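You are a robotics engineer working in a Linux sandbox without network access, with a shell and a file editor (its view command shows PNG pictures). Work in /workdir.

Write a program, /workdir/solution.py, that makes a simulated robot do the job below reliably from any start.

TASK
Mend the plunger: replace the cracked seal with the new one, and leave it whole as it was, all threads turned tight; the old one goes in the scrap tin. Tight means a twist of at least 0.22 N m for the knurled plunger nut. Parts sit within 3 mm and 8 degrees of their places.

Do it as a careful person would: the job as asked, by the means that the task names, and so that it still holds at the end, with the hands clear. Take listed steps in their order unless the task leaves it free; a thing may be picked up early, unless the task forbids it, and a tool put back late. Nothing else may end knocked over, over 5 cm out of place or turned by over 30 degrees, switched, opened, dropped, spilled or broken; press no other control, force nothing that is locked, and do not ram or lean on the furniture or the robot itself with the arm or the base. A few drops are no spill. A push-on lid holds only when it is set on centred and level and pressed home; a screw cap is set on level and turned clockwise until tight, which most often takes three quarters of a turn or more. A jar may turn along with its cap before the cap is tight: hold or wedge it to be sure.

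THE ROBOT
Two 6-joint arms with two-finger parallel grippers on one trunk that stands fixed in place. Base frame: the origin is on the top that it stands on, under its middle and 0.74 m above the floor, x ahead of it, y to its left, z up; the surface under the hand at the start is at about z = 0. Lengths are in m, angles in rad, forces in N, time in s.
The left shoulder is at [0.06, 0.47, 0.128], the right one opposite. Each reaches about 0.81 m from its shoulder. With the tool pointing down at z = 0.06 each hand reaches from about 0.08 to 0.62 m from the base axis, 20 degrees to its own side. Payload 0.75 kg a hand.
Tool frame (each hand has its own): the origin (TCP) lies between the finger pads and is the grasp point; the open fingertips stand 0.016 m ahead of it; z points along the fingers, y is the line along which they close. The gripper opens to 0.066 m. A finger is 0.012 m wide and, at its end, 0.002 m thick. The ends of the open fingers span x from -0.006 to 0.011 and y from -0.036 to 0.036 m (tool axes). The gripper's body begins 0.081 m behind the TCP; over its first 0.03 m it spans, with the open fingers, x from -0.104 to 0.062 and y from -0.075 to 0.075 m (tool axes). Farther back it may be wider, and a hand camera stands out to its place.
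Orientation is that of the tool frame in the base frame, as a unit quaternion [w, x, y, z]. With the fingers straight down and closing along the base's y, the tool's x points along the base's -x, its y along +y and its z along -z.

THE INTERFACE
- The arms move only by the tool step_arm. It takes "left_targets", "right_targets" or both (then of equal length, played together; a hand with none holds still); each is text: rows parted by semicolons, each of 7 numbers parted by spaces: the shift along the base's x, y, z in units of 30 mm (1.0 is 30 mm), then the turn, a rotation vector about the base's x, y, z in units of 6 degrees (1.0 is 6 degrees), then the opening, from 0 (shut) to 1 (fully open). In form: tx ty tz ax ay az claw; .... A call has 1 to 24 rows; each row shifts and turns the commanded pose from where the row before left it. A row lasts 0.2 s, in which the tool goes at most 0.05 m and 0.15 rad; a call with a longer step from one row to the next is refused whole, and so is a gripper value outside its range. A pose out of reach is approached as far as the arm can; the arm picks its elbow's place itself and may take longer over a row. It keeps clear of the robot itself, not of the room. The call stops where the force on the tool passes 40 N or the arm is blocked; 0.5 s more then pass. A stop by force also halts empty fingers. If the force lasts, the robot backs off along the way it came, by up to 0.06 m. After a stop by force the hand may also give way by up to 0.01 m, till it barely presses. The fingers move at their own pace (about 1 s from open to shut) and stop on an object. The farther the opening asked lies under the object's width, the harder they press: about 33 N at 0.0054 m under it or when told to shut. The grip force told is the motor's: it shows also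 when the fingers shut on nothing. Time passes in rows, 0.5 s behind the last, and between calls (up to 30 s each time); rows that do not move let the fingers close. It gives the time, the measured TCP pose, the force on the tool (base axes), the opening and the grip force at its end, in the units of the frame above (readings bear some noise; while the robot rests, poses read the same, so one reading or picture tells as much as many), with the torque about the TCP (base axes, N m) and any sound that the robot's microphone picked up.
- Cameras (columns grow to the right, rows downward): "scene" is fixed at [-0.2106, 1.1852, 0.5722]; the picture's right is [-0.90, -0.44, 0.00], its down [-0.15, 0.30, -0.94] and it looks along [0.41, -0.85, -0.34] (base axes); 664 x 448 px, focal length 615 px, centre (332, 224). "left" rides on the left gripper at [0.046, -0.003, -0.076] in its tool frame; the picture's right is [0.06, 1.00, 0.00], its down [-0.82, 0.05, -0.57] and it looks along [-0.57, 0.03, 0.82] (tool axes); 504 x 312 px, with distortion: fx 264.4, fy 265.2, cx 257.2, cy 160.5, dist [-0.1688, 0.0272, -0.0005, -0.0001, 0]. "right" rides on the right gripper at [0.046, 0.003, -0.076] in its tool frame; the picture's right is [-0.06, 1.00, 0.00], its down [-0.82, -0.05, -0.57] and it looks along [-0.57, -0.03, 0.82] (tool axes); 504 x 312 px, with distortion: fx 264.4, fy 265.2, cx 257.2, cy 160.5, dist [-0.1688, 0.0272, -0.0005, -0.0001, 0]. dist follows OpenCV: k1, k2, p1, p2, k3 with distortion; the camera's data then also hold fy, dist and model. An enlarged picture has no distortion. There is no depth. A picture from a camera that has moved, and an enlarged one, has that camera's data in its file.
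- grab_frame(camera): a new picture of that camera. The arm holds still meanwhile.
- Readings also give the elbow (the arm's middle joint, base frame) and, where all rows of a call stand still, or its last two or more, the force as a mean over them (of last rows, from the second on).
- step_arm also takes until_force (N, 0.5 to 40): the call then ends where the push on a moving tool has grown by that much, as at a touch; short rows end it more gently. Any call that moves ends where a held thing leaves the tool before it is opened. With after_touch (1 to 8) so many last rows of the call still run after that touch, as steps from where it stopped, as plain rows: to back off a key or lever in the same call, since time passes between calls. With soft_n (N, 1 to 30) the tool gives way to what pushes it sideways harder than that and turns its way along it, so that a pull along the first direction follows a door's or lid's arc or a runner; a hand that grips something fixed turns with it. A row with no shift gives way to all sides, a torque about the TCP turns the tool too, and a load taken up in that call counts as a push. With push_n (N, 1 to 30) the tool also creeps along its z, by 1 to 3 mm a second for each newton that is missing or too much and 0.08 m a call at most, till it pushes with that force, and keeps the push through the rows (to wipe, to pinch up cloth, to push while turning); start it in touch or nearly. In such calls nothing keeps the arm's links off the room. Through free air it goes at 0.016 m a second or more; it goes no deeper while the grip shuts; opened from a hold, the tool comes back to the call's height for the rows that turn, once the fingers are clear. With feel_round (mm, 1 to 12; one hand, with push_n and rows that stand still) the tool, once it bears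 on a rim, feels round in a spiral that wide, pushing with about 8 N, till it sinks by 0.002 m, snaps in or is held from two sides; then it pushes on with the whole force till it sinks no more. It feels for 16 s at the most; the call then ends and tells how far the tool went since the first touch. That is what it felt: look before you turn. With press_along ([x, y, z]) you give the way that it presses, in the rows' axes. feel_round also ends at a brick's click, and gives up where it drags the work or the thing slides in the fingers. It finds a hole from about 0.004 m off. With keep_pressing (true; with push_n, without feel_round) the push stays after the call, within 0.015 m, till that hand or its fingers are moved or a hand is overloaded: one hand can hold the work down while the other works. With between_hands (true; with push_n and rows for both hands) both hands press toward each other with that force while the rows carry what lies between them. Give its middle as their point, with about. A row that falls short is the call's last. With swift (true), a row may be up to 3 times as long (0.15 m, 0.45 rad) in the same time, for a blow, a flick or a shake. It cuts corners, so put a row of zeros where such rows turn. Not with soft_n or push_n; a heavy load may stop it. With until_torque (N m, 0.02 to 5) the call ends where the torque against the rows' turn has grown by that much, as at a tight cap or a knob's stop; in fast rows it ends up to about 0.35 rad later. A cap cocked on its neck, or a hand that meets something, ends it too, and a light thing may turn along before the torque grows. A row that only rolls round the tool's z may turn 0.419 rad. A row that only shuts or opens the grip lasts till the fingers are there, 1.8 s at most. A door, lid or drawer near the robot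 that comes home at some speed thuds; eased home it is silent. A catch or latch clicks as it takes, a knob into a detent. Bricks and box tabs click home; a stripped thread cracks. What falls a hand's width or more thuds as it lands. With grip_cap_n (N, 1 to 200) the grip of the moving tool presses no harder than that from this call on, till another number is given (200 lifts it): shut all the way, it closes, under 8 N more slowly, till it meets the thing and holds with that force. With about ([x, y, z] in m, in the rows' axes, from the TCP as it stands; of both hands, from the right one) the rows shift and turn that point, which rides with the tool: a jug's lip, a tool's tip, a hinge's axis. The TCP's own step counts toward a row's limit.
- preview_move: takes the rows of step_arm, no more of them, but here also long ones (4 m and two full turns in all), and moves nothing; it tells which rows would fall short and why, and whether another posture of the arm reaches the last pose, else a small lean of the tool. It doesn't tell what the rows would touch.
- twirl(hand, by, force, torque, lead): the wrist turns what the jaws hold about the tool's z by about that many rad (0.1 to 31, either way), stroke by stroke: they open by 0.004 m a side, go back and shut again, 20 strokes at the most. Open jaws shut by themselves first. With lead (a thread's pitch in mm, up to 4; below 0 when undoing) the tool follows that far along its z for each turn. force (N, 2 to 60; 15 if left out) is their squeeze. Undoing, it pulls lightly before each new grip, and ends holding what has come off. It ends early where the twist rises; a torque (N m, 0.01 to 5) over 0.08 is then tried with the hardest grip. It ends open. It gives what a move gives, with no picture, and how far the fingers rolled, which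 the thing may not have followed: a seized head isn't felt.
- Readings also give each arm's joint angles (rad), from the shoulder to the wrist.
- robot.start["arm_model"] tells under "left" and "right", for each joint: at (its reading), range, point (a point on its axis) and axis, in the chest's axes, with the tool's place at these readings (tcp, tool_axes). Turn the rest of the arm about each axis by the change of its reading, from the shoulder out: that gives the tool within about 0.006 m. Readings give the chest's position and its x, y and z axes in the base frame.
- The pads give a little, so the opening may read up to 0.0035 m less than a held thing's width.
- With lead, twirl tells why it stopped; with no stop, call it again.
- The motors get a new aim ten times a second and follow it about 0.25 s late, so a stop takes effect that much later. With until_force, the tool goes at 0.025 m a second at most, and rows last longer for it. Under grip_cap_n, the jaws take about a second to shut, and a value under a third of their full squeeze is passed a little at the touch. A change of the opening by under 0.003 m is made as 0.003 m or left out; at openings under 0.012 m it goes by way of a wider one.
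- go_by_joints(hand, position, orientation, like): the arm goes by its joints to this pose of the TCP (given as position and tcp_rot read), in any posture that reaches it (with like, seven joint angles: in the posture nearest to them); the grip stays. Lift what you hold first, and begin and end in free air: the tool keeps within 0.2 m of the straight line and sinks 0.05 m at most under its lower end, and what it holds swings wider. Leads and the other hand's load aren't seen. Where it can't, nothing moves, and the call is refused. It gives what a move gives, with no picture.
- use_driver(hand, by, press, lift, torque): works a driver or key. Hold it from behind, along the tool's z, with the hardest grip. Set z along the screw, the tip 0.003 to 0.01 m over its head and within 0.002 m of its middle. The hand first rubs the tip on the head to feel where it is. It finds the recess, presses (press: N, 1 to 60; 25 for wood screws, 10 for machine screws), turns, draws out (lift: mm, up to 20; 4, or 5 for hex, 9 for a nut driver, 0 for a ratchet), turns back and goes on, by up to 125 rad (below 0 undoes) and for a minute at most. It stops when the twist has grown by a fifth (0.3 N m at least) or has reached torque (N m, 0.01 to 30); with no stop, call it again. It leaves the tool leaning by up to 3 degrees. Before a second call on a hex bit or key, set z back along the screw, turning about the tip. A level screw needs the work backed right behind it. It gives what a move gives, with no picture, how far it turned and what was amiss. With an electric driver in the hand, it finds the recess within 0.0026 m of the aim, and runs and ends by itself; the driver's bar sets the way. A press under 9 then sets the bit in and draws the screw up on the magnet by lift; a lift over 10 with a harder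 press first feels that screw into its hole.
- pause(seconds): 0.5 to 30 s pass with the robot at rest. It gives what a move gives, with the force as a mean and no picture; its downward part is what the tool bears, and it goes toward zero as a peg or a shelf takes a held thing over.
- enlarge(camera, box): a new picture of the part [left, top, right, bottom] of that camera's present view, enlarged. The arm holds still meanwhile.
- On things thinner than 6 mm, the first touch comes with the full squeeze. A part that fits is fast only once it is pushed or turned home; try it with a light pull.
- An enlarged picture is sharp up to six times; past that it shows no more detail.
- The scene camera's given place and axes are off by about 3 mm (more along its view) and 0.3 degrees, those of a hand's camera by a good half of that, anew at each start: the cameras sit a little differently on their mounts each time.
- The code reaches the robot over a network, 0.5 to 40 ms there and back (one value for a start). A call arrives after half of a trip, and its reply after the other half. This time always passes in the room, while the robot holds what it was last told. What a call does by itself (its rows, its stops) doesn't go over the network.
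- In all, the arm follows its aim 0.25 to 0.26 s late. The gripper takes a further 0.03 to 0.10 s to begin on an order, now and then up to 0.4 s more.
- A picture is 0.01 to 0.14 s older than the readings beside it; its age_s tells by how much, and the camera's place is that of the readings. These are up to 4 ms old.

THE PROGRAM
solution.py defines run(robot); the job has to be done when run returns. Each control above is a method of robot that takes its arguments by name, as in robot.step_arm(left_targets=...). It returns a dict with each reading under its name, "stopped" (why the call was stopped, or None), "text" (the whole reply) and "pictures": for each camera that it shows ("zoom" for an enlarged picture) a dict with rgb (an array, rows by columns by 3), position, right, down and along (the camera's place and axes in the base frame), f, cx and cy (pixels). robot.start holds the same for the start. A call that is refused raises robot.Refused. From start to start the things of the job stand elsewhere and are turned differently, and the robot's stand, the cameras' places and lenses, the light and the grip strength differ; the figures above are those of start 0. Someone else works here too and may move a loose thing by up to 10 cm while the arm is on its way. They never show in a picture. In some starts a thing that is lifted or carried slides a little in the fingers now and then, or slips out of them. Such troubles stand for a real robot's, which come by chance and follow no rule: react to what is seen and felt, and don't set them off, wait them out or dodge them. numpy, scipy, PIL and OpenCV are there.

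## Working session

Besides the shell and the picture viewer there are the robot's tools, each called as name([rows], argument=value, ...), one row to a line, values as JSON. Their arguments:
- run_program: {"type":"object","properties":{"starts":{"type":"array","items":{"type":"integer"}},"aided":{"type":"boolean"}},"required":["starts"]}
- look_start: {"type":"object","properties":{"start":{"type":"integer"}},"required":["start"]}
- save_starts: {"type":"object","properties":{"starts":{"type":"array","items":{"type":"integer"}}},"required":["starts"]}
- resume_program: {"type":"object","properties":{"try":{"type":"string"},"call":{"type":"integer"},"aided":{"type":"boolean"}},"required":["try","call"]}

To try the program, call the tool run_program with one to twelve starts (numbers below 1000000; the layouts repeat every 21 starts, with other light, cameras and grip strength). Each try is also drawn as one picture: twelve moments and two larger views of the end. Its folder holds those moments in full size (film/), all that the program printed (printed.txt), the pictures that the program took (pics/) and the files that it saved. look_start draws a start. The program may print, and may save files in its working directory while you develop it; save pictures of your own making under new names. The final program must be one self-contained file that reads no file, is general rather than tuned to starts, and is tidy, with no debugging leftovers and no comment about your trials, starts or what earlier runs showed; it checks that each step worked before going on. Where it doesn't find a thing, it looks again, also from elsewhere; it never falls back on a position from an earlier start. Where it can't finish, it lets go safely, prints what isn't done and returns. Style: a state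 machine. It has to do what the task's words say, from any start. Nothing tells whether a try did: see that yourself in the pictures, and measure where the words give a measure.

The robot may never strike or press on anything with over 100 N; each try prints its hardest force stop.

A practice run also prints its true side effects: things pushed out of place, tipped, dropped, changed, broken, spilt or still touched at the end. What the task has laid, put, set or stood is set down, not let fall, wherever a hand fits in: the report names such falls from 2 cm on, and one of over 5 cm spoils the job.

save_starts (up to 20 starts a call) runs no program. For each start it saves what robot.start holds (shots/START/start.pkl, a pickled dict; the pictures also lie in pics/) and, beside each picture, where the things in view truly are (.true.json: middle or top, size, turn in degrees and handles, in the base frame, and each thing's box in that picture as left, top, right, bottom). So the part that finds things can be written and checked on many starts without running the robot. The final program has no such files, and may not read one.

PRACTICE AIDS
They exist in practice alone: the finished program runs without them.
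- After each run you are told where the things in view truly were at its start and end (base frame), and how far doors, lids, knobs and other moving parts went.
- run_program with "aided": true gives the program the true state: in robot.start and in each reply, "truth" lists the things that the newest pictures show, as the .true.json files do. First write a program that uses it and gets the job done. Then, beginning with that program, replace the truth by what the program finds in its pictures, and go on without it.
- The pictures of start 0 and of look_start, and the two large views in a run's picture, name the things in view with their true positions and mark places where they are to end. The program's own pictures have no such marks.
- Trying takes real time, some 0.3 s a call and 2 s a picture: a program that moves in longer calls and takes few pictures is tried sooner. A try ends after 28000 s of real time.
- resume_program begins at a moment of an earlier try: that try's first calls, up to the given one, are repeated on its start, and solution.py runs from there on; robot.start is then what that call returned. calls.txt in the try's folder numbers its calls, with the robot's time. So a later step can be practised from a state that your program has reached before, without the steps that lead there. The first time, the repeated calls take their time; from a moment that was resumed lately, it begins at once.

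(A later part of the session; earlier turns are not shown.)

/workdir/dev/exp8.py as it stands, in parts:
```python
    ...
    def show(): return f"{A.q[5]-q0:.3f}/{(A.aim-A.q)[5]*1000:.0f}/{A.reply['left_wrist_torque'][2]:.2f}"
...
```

run_program(starts=[188791,860498,530211,137012,880329,503842,675624,600781,294876,570296,457256,532824])

```text
start 188791: the program ran to its end; ended at 478 s after 406 calls; force stops 0; side effects: none; picture: runs/046_start188791/film.png
truly, at the start (base frame, m): plunger stand middle [0.377, 0.161, 0.065], turned -87.0 degrees; seal middle [0.33, 0.357, 0.017], turned 91.0 degrees; brass spacer middle [0.377, 0.161, 0.073], turned -87.0 degrees; seal middle [0.377, 0.161, 0.094], turned -87.0 degrees; brass follower middle [0.377, 0.161, 0.102], turned -87.0 degrees; knurled plunger nut middle [0.377, 0.161, 0.123], turned -87.0 degrees; cracked seal middle [0.377, 0.161, 0.064], turned -87.0 degrees; scrap tin top [0.353, -0.087, 0.004], turned -92.0 degrees; scrap tin middle [0.353, -0.087, 0.018], turned -92.0 degrees; plunger parts board middle [0.33, 0.4, 0.008], turned -93.0 degrees; plunger leaflet middle [0.613, 0.12, 0.133], turned -90.0 degrees
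truly, at the end (base frame, m): plunger stand middle [0.377, 0.161, 0.065], turned -87.0 degrees; seal middle [0.377, 0.162, 0.064], turned 116.0 degrees; brass spacer middle [0.377, 0.161, 0.073], turned -106.0 degrees; seal middle [0.377, 0.162, 0.094], turned -104.0 degrees; brass follower middle [0.377, 0.161, 0.102], turned -105.0 degrees; knurled plunger nut middle [0.377, 0.161, 0.123], turned -47.0 degrees; cracked seal middle [0.354, -0.085, 0.012], turned -61.0 degrees; scrap tin top [0.353, -0.087, 0.004], turned -92.0 degrees; plunger parts board middle [0.33, 0.4, 0.008], turned -93.0 degrees; brown shorts middle [0.311, -0.482, 0.032], its own corners (two of the hem, then the upper outer ends) [[0.268, -0.443, 0.001], [0.288, -0.55, 0.001], [0.316, -0.561, 0.023], [0.225, -0.45, 0.001]], the middle of its top edge [0.324, -0.562, 0.051], 21% lying open; scrap tin middle [0.353, -0.087, 0.018], turned -92.0 degrees
Done: the new seal is in, the nut is tight and the cracked seal lies in the tin.

start 860498: the program ran to its end; ended at 573 s after 490 calls; force stops 0; side effects: none; picture: runs/046_start860498/film.png
truly, at the start (base frame, m): plunger stand middle [0.388, 0.065, 0.065], turned -118.0 degrees; seal middle [0.438, 0.37, 0.017], turned 121.0 degrees; brass spacer middle [0.388, 0.065, 0.073], turned -118.0 degrees; seal middle [0.388, 0.065, 0.094], turned -118.0 degrees; brass follower middle [0.388, 0.065, 0.102], turned -118.0 degrees; knurled plunger nut middle [0.388, 0.065, 0.123], turned -118.0 degrees; cracked seal middle [0.388, 0.065, 0.064], turned -118.0 degrees; scrap tin top [0.362, -0.118, 0.004], turned -85.0 degrees; scrap tin middle [0.362, -0.118, 0.018], turned -85.0 degrees; plunger parts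 board middle [0.333, 0.34, 0.008], turned -90.0 degrees; plunger leaflet middle [0.619, 0.074, 0.133], turned -89.0 degrees
truly, at the end (base frame, m): plunger stand middle [0.388, 0.065, 0.065], turned -118.0 degrees; seal middle [0.389, 0.065, 0.064], turned 144.0 degrees; brass spacer middle [0.388, 0.065, 0.073], turned -126.0 degrees; seal middle [0.389, 0.065, 0.094], turned -130.0 degrees; brass follower middle [0.389, 0.065, 0.102], turned -120.0 degrees; knurled plunger nut middle [0.388, 0.065, 0.123], turned 53.0 degrees; cracked seal middle [0.36, -0.112, 0.012], turned -92.0 degrees; scrap tin top [0.362, -0.118, 0.004], turned -85.0 degrees; plunger parts board middle [0.333, 0.34, 0.008], turned -90.0 degrees; brown shorts middle [0.311, -0.532, 0.032], its own corners (two of the hem, then the upper outer ends) [[0.268, -0.493, 0.001], [0.288, -0.6, 0.001], [0.316, -0.611, 0.023], [0.225, -0.5, 0.001]], the middle of its top edge [0.325, -0.612, 0.051], 21% lying open; scrap tin middle [0.362, -0.118, 0.018], turned -85.0 degrees
Done: the new seal is in, the nut is tight and the cracked seal lies in the tin.

start 530211: the program ran to its end; ended at 505 s after 420 calls; force stops 0; side effects: none; picture: runs/046_start530211/film.png
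truly, at the start (base frame, m): plunger stand middle [0.403, 0.125, 0.065], turned -85.0 degrees; seal middle [0.389, 0.424, 0.017], turned 136.0 degrees; brass spacer middle [0.403, 0.125, 0.073], turned -85.0 degrees; seal middle [0.403, 0.125, 0.094], turned -85.0 degrees; brass follower middle [0.403, 0.125, 0.102], turned -85.0 degrees; knurled plunger nut middle [0.403, 0.125, 0.123], turned -85.0 degrees; cracked seal middle [0.403, 0.125, 0.064], turned -85.0 degrees; scrap tin top [0.355, -0.09, 0.004], turned -96.0 degrees; scrap tin middle [0.355, -0.09, 0.018], turned -96.0 degrees; plunger parts board middle [0.333, 0.39, 0.008], turned -90.0 degrees; plunger leaflet middle [0.615, 0.128, 0.133], turned -91.0 degrees
truly, at the end (base frame, m): plunger stand middle [0.402, 0.125, 0.065], turned -85.0 degrees; seal middle [0.401, 0.125, 0.064], turned 154.0 degrees; brass spacer middle [0.402, 0.125, 0.073], turned -101.0 degrees; seal middle [0.402, 0.125, 0.094], turned -102.0 degrees; brass follower middle [0.401, 0.125, 0.102], turned -77.0 degrees; knurled plunger nut middle [0.402, 0.125, 0.123], turned -30.0 degrees; cracked seal middle [0.352, -0.092, 0.012], turned -59.0 degrees; scrap tin top [0.355, -0.09, 0.004], turned -96.0 degrees; plunger parts board middle [0.333, 0.39, 0.008], turned -90.0 degrees; brown shorts middle [0.311, -0.482, 0.032], its own corners (two of the hem, then the upper outer ends) [[0.268, -0.443, 0.001], [0.288, -0.55, 0.001], [0.316, -0.561, 0.023], [0.225, -0.45, 0.001]], the middle of its top edge [0.324, -0.562, 0.051], 21% lying open; scrap tin middle [0.355, -0.09, 0.018], turned -96.0 degrees
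Done: the new seal is in, the nut is tight and the cracked seal lies in the tin.

start 137012: the program ran to its end; ended at 568 s after 456 calls; force stops 0; side effects: none; picture: runs/046_start137012/film.png
truly, at the start (base frame, m): plunger stand middle [0.387, 0.137, 0.065], turned -89.0 degrees; seal middle [0.327, 0.451, 0.017], turned -153.0 degrees; brass spacer middle [0.387, 0.137, 0.073], turned -89.0 degrees; seal middle [0.387, 0.137, 0.094], turned -89.0 degrees; brass follower middle [0.387, 0.137, 0.102], turned -89.0 degrees; knurled plunger nut middle [0.387, 0.137, 0.123], turned -89.0 degrees; cracked seal middle [0.387, 0.137, 0.064], turned -89.0 degrees; scrap tin top [0.359, -0.07, 0.004], turned -111.0 degrees; scrap tin middle [0.359, -0.07, 0.018], turned -111.0 degrees; plunger parts board middle [0.33, 0.394, 0.008], turned -90.0 degrees; plunger leaflet middle [0.613, 0.124, 0.133], turned -91.0 degrees
truly, at the end (base frame, m): plunger stand middle [0.387, 0.137, 0.065], turned -90.0 degrees; seal middle [0.387, 0.137, 0.064], turned -136.0 degrees; brass spacer middle [0.388, 0.137, 0.073], turned 30.0 degrees; seal middle [0.387, 0.137, 0.094], turned -91.0 degrees; brass follower middle [0.387, 0.137, 0.102], turned -105.0 degrees; knurled plunger nut middle [0.387, 0.137, 0.123], turned -39.0 degrees; cracked seal middle [0.359, -0.069, 0.012], turned -60.0 degrees; scrap tin top [0.359, -0.07, 0.004], turned -111.0 degrees; plunger parts board middle [0.33, 0.394, 0.008], turned -90.0 degrees; brown shorts middle [0.311, -0.482, 0.032], its own corners (two of the hem, then the upper outer ends) [[0.268, -0.443, 0.001], [0.288, -0.55, 0.001], [0.316, -0.561, 0.023], [0.225, -0.45, 0.001]], the middle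 of its top edge [0.325, -0.562, 0.051], 21% lying open; scrap tin middle [0.359, -0.07, 0.018], turned -111.0 degrees; filter bowl middle [0.321, 0.485, -0.162], turned -90.0 degrees
Setback in fetch: stopped in row 3 (left hand): the held thing left the tool; the commanded pose is now the measured one
Setback in thread_on: stopped in row 8 (left hand): the held thing left the tool; the commanded pose is now the measured one
Done: the new seal is in, the nut is tight and the cracked seal lies in the tin.

start 880329: the program ran to its end; ended at 525 s after 449 calls; force stops 0; side effects: none; picture: runs/046_start880329/film.png
truly, at the start (base frame, m): plunger stand middle [0.407, 0.142, 0.065], turned -100.0 degrees; seal middle [0.432, 0.482, 0.017], turned 159.0 degrees; brass spacer middle [0.407, 0.142, 0.073], turned -100.0 degrees; seal middle [0.407, 0.142, 0.094], turned -100.0 degrees; brass follower middle [0.407, 0.142, 0.102], turned -100.0 degrees; knurled plunger nut middle [0.407, 0.142, 0.123], turned -100.0 degrees; cracked seal middle [0.407, 0.142, 0.064], turned -100.0 degrees; scrap tin top [0.364, -0.084, 0.004], turned -85.0 degrees; scrap tin middle [0.364, -0.084, 0.018], turned -85.0 degrees; plunger parts board middle [0.329, 0.436, 0.008], turned -92.0 degrees; plunger leaflet middle [0.613, 0.12, 0.133], turned -90.0 degrees
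truly, at the end (base frame, m): plunger stand middle [0.407, 0.142, 0.065], turned -100.0 degrees; seal middle [0.407, 0.142, 0.064], turned -178.0 degrees; brass spacer middle [0.407, 0.142, 0.073], turned -101.0 degrees; seal middle [0.407, 0.142, 0.094], turned -117.0 degrees; brass follower middle [0.407, 0.142, 0.102], turned -103.0 degrees; knurled plunger nut middle [0.407, 0.142, 0.123], turned 69.0 degrees; cracked seal middle [0.365, -0.083, 0.012], turned -74.0 degrees; scrap tin top [0.364, -0.084, 0.004], turned -85.0 degrees; plunger parts board middle [0.33, 0.436, 0.008], turned -92.0 degrees; brown shorts middle [0.311, -0.482, 0.032], its own corners (two of the hem, then the upper outer ends) [[0.268, -0.443, 0.001], [0.288, -0.55, 0.001], [0.316, -0.561, 0.023], [0.225, -0.45, 0.001]], the middle of its top edge [0.325, -0.562, 0.051], 21% lying open; scrap tin middle [0.364, -0.084, 0.018], turned -85.0 degrees
Setback in lift_off: stopped in row 6 (left hand): the held thing left the tool; the commanded pose is now the measured one
Done: the new seal is in, the nut is tight and the cracked seal lies in the tin.

start 503842: the program ran to its end; ended at 507 s after 410 calls; force stops 0; side effects: none; picture: runs/046_start503842/film.png
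truly, at the start (base frame, m): plunger stand middle [0.394, 0.141, 0.065], turned -86.0 degrees; seal middle [0.322, 0.287, 0.017], turned -2.0 degrees; brass spacer middle [0.394, 0.141, 0.073], turned -86.0 degrees; seal middle [0.394, 0.141, 0.094], turned -86.0 degrees; brass follower middle [0.394, 0.141, 0.102], turned -86.0 degrees; knurled plunger nut middle [0.394, 0.141, 0.123], turned -86.0 degrees; cracked seal middle [0.394, 0.141, 0.064], turned -86.0 degrees; scrap tin top [0.399, -0.036, 0.004], turned -101.0 degrees; brown shorts middle [0.311, -0.482, 0.032], its own corners (two of the hem, then the upper outer ends) [[0.268, -0.443, 0.001], [0.288, -0.55, 0.001], [0.316, -0.561, 0.023], [0.225, -0.45, 0.001]], the middle of its top edge [0.324, -0.562, 0.051], 21% lying open; plunger parts board middle [0.333, 0.39, 0.008], turned -90.0 degrees; plunger leaflet middle [0.591, 0.029, 0.133], turned -90.0 degrees; scrap tin middle [0.399, -0.036, 0.018], turned -101.0 degrees
truly, at the end (base frame, m): plunger stand middle [0.394, 0.141, 0.065], turned -86.0 degrees; seal middle [0.394, 0.141, 0.064], turned -57.0 degrees; brass spacer middle [0.395, 0.14, 0.073], turned -116.0 degrees; seal middle [0.395, 0.141, 0.094], turned -118.0 degrees; brass follower middle [0.394, 0.141, 0.102], turned -103.0 degrees; knurled plunger nut middle [0.394, 0.141, 0.123], turned -39.0 degrees; cracked seal middle [0.397, -0.033, 0.012], turned 10.0 degrees; scrap tin top [0.399, -0.036, 0.004], turned -101.0 degrees; plunger parts board middle [0.333, 0.39, 0.008], turned -90.0 degrees; brown shorts middle [0.311, -0.482, 0.032], its own corners (two of the hem, then the upper outer ends) [[0.268, -0.443, 0.001], [0.288, -0.55, 0.001], [0.316, -0.561,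 0.023], [0.225, -0.45, 0.001]], the middle of its top edge [0.324, -0.562, 0.051], 21% lying open; scrap tin middle [0.399, -0.036, 0.018], turned -101.0 degrees
Done: the new seal is in, the nut is tight and the cracked seal lies in the tin.

start 675624: the program ran to its end; ended at 500 s after 441 calls; force stops 0; side effects: none; picture: runs/046_start675624/film.png
truly, at the start (base frame, m): plunger stand middle [0.381, 0.123, 0.065], turned -97.0 degrees; seal middle [0.367, 0.441, 0.017], turned -112.0 degrees; brass spacer middle [0.381, 0.123, 0.073], turned -97.0 degrees; seal middle [0.381, 0.123, 0.094], turned -97.0 degrees; brass follower middle [0.381, 0.123, 0.102], turned -97.0 degrees; knurled plunger nut middle [0.381, 0.123, 0.123], turned -97.0 degrees; cracked seal middle [0.381, 0.123, 0.064], turned -97.0 degrees; scrap tin top [0.353, -0.104, 0.004], turned -84.0 degrees; scrap tin middle [0.353, -0.104, 0.018], turned -84.0 degrees; plunger parts board middle [0.333, 0.39, 0.008], turned -90.0 degrees; plunger leaflet middle [0.617, 0.125, 0.133], turned -89.0 degrees
truly, at the end (base frame, m): plunger stand middle [0.38, 0.123, 0.065], turned -98.0 degrees; seal middle [0.381, 0.123, 0.064], turned -95.0 degrees; brass spacer middle [0.381, 0.123, 0.073], turned -94.0 degrees; seal middle [0.38, 0.123, 0.094], turned -99.0 degrees; brass follower middle [0.381, 0.123, 0.102], turned -116.0 degrees; knurled plunger nut middle [0.38, 0.123, 0.123], turned -52.0 degrees; cracked seal middle [0.356, -0.102, 0.012], turned -69.0 degrees; scrap tin top [0.353, -0.104, 0.004], turned -84.0 degrees; plunger parts board middle [0.333, 0.39, 0.008], turned -90.0 degrees; brown shorts middle [0.311, -0.482, 0.032], its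 own corners (two of the hem, then the upper outer ends) [[0.268, -0.443, 0.001], [0.288, -0.55, 0.001], [0.316, -0.561, 0.023], [0.225, -0.45, 0.001]], the middle of its top edge [0.325, -0.562, 0.051], 21% lying open; scrap tin middle [0.353, -0.104, 0.018], turned -84.0 degrees
Done: the new seal is in, the nut is tight and the cracked seal lies in the tin.

start 600781: the program ran to its end; ended at 579 s after 521 calls; force stops 0; side effects: none; picture: runs/046_start600781/film.png
truly, at the start (base frame, m): plunger stand middle [0.38, 0.04, 0.065], turned -76.0 degrees; seal middle [0.31, 0.233, 0.017], turned 32.0 degrees; brass spacer middle [0.38, 0.04, 0.073], turned -76.0 degrees; seal middle [0.38, 0.04, 0.094], turned -76.0 degrees; brass follower middle [0.38, 0.04, 0.102], turned -76.0 degrees; knurled plunger nut middle [0.38, 0.04, 0.123], turned -76.0 degrees; cracked seal middle [0.38, 0.04, 0.064], turned -76.0 degrees; scrap tin top [0.399, -0.151, 0.004], turned -95.0 degrees; scrap tin middle [0.399, -0.151, 0.018], turned -95.0 degrees; plunger parts board middle [0.333, 0.34, 0.008], turned -90.0 degrees; plunger leaflet middle [0.612, 0.082, 0.133], turned -90.0 degrees
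truly, at the end (base frame, m): plunger stand middle [0.38, 0.041, 0.065], turned -76.0 degrees; seal middle [0.381, 0.04, 0.064], turned 52.0 degrees; brass spacer middle [0.38, 0.04, 0.073], turned -92.0 degrees; seal middle [0.381, 0.04, 0.094], turned -97.0 degrees; brass follower middle [0.38, 0.04, 0.102], turned -76.0 degrees; knurled plunger nut middle [0.38, 0.041, 0.123], turned 97.0 degrees; cracked seal middle [0.399, -0.149, 0.012], turned -60.0 degrees; scrap tin top [0.399, -0.151, 0.004], turned -95.0 degrees; plunger parts board middle [0.333, 0.34, 0.008], turned -90.0 degrees; brown shorts middle [0.311, -0.532, 0.032], its own corners (two of the hem, then the upper outer ends) [[0.268, -0.493, 0.001], [0.288, -0.6, 0.001], [0.316, -0.611, 0.023], [0.225, -0.5, 0.001]], the middle of its top edge [0.325, -0.612, 0.051], 21% lying open; scrap tin middle [0.399, -0.151, 0.018], turned -95.0 degrees
Done: the new seal is in, the nut is tight and the cracked seal lies in the tin.

start 294876: the program ran to its end; ended at 536 s after 467 calls; force stops 0; side effects: none; picture: runs/046_start294876/film.png
truly, at the start (base frame, m): plunger stand middle [0.399, 0.144, 0.065], turned -107.0 degrees; seal middle [0.383, 0.35, 0.017], turned 178.0 degrees; brass spacer middle [0.399, 0.144, 0.073], turned -107.0 degrees; seal middle [0.399, 0.144, 0.094], turned -107.0 degrees; brass follower middle [0.399, 0.144, 0.102], turned -107.0 degrees; knurled plunger nut middle [0.399, 0.144, 0.123], turned -107.0 degrees; cracked seal middle [0.399, 0.144, 0.064], turned -107.0 degrees; scrap tin top [0.424, -0.061, 0.004], turned -98.0 degrees; scrap tin middle [0.424, -0.061, 0.018], turned -98.0 degrees; plunger parts board middle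 [0.333, 0.39, 0.008], turned -90.0 degrees; plunger leaflet middle [0.621, 0.097, 0.133], turned -90.0 degrees
truly, at the end (base frame, m): plunger stand middle [0.399, 0.144, 0.065], turned -107.0 degrees; seal middle [0.4, 0.144, 0.064], turned -161.0 degrees; brass spacer middle [0.399, 0.144, 0.073], turned -146.0 degrees; seal middle [0.4, 0.144, 0.094], turned 146.0 degrees; brass follower middle [0.399, 0.144, 0.102], turned -117.0 degrees; knurled plunger nut middle [0.399, 0.144, 0.123], turned 61.0 degrees; cracked seal middle [0.422, -0.06, 0.012], turned -85.0 degrees; scrap tin top [0.424, -0.061, 0.004], turned -98.0 degrees; plunger parts board middle [0.333, 0.39, 0.008], turned -90.0 degrees; brown shorts middle [0.311, -0.482, 0.032], its own corners (two of the hem, then the upper outer ends) [[0.268, -0.443, 0.001], [0.288, -0.55, 0.001], [0.316, -0.561, 0.023], [0.225, -0.45, 0.001]], the middle of its top edge [0.325, -0.562, 0.051], 21% lying open; scrap tin middle [0.424, -0.061, 0.018], turned -98.0 degrees
Done: the new seal is in, the nut is tight and the cracked seal lies in the tin.

start 570296: the program ran to its end; ended at 537 s after 439 calls; force stops 0; side effects: none; picture: runs/046_start570296/film.png
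truly, at the start (base frame, m): plunger stand middle [0.409, 0.186, 0.065], turned -106.0 degrees; seal middle [0.443, 0.551, 0.017], turned -164.0 degrees; brass spacer middle [0.409, 0.186, 0.073], turned -106.0 degrees; seal middle [0.409, 0.186, 0.094], turned -106.0 degrees; brass follower middle [0.409, 0.186, 0.102], turned -106.0 degrees; knurled plunger nut middle [0.409, 0.186, 0.123], turned -106.0 degrees; cracked seal middle [0.409, 0.186, 0.064], turned -106.0 degrees; scrap tin top [0.332, 0.006, 0.004], turned -101.0 degrees; brown shorts middle [0.311, -0.382, 0.032], its own corners (two of the hem, then the upper outer ends) [[0.268, -0.343, 0.001], [0.288, -0.45, 0.001], [0.316, -0.461, 0.023], [0.225, -0.35, 0.001]], the middle of its top edge [0.324, -0.462, 0.051], 21% lying open; plunger leaflet middle [0.613, 0.22, 0.133], turned -90.0 degrees; plunger parts board middle [0.333, 0.517, 0.008], turned -90.0 degrees; scrap tin middle [0.332, 0.006, 0.018], turned -101.0 degrees
truly, at the end (base frame, m): plunger stand middle [0.409, 0.186, 0.065], turned -106.0 degrees; seal middle [0.409, 0.186, 0.064], turned -142.0 degrees; brass spacer middle [0.409, 0.186, 0.073], turned -137.0 degrees; seal middle [0.409, 0.186, 0.094], turned -108.0 degrees; brass follower middle [0.41, 0.186, 0.102], turned -96.0 degrees; knurled plunger nut middle [0.409, 0.186, 0.123], turned 79.0 degrees; cracked seal middle [0.333, 0.005, 0.012], turned -78.0 degrees; scrap tin top [0.332, 0.006, 0.004], turned -101.0 degrees; plunger parts board middle [0.333, 0.517, 0.008], turned -90.0 degrees; brown shorts middle [0.311, -0.382, 0.032], its own corners (two of the hem, then the upper outer ends) [[0.268, -0.343, 0.001], [0.288, -0.45, 0.001], [0.316, -0.461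, 0.023], [0.225, -0.35, 0.001]], the middle of its top edge [0.324, -0.462, 0.051], 21% lying open; plunger leaflet middle [0.613, 0.22, 0.133], turned -90.0 degrees; scrap tin middle [0.332, 0.006, 0.018], turned -101.0 degrees
truly, parts that move: jar sealer switch turns from 0 (shut) to 50 (open) degrees: -0 at the start, -0 to -0 on the way, -0 at the end
Done: the new seal is in, the nut is tight and the cracked seal lies in the tin.

start 457256: the program ran to its end; ended at 528 s after 448 calls; force stops 0; side effects: none; picture: runs/046_start457256/film.png
truly, at the start (base frame, m): plunger stand middle [0.388, 0.065, 0.065], turned -118.0 degrees; seal middle [0.438, 0.37, 0.017], turned 121.0 degrees; brass spacer middle [0.388, 0.065, 0.073], turned -118.0 degrees; seal middle [0.388, 0.065, 0.094], turned -118.0 degrees; brass follower middle [0.388, 0.065, 0.102], turned -118.0 degrees; knurled plunger nut middle [0.388, 0.065, 0.123], turned -118.0 degrees; cracked seal middle [0.388, 0.065, 0.064], turned -118.0 degrees; scrap tin top [0.362, -0.118, 0.004], turned -85.0 degrees; scrap tin middle [0.362, -0.118, 0.018], turned -85.0 degrees; plunger parts board middle [0.333, 0.34, 0.008], turned -90.0 degrees; plunger leaflet middle [0.619, 0.074, 0.133], turned -89.0 degrees
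truly, at the end (base frame, m): plunger stand middle [0.388, 0.065, 0.065], turned -119.0 degrees; seal middle [0.387, 0.065, 0.064], turned 144.0 degrees; brass spacer middle [0.387, 0.065, 0.073], turned -134.0 degrees; seal middle [0.387, 0.065, 0.094], turned -135.0 degrees; brass follower middle [0.387, 0.065, 0.102], turned -122.0 degrees; knurled plunger nut middle [0.388, 0.065, 0.123], turned 16.0 degrees; cracked seal middle [0.363, -0.114, 0.012], turned -93.0 degrees; scrap tin top [0.362, -0.118, 0.004], turned -85.0 degrees; plunger parts board middle [0.333, 0.34, 0.008], turned -90.0 degrees; brown shorts middle [0.311, -0.532, 0.032], its own corners (two of the hem, then the upper outer ends) [[0.268, -0.493, 0.001], [0.288, -0.6, 0.001], [0.316, -0.611, 0.023], [0.225, -0.5, 0.001]], the middle of its top edge [0.325, -0.612, 0.051], 21% lying open; scrap tin middle [0.362, -0.118, 0.018], turned -85.0 degrees
Done: the new seal is in, the nut is tight and the cracked seal lies in the tin.

start 532824: the program ran to its end; ended at 477 s after 413 calls; force stops 0; side effects: none; picture: runs/046_start532824/film.png
truly, at the start (base frame, m): plunger stand middle [0.381, 0.123, 0.065], turned -97.0 degrees; seal middle [0.367, 0.441, 0.017], turned -112.0 degrees; brass spacer middle [0.381, 0.123, 0.073], turned -97.0 degrees; seal middle [0.381, 0.123, 0.094], turned -97.0 degrees; brass follower middle [0.381, 0.123, 0.102], turned -97.0 degrees; knurled plunger nut middle [0.381, 0.123, 0.123], turned -97.0 degrees; cracked seal middle [0.381, 0.123, 0.064], turned -97.0 degrees; scrap tin top [0.353, -0.104, 0.004], turned -84.0 degrees; scrap tin middle [0.353, -0.104, 0.018], turned -84.0 degrees; plunger parts board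 middle [0.333, 0.39, 0.008], turned -90.0 degrees; plunger leaflet middle [0.617, 0.125, 0.133], turned -89.0 degrees
truly, at the end (base frame, m): plunger stand middle [0.381, 0.123, 0.065], turned -100.0 degrees; seal middle [0.381, 0.123, 0.064], turned -95.0 degrees; brass spacer middle [0.381, 0.123, 0.073], turned -114.0 degrees; seal middle [0.381, 0.123, 0.094], turned -99.0 degrees; brass follower middle [0.381, 0.123, 0.102], turned -116.0 degrees; knurled plunger nut middle [0.381, 0.123, 0.123], turned -53.0 degrees; cracked seal middle [0.353, -0.105, 0.012], turned -84.0 degrees; scrap tin top [0.353, -0.104, 0.004], turned -84.0 degrees; plunger parts board middle [0.333, 0.39, 0.008], turned -90.0 degrees; brown shorts middle [0.311, -0.482, 0.032], its own corners (two of the hem, then the upper outer ends) [[0.268, -0.443, 0.001], [0.288, -0.55, 0.001], [0.316, -0.561, 0.023], [0.225, -0.45, 0.001]], the middle of its top edge [0.325, -0.562, 0.051], 21% lying open; scrap tin middle [0.353, -0.104, 0.018], turned -84.0 degrees
Done: the new seal is in, the nut is tight and the cracked seal lies in the tin.
```

```bash
cd /workdir && python3 - <<'EOF'
import cv2,glob,numpy as np
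T=[]
for d in sorted(glob.glob('runs/046_start*')):
    calls=[l.split() for l in open(d+'/calls.txt')]
    ps=sorted(p for p in glob.glob(d+'/pics/*.png'))
    k=max(i for i,p in enumerate(ps) if p.endswith('right.png') and i<len(ps)-3)
    row=[cv2.resize(cv2.imread(p),(250,155),interpolation=cv2.INTER_AREA) for p in (ps[k-1],ps[-1])]
    im=np.hstack(row); cv2.putText(im,d.split('start')[1],(4,14),0,0.5,(0,255,255),1); T.append(im)
cv2.imwrite('/tmp/show.png',np.vstack([np.hstack(T[i:i+3]) for i in range(0,12,3)]))
EOF
```

```text
(no output)
```

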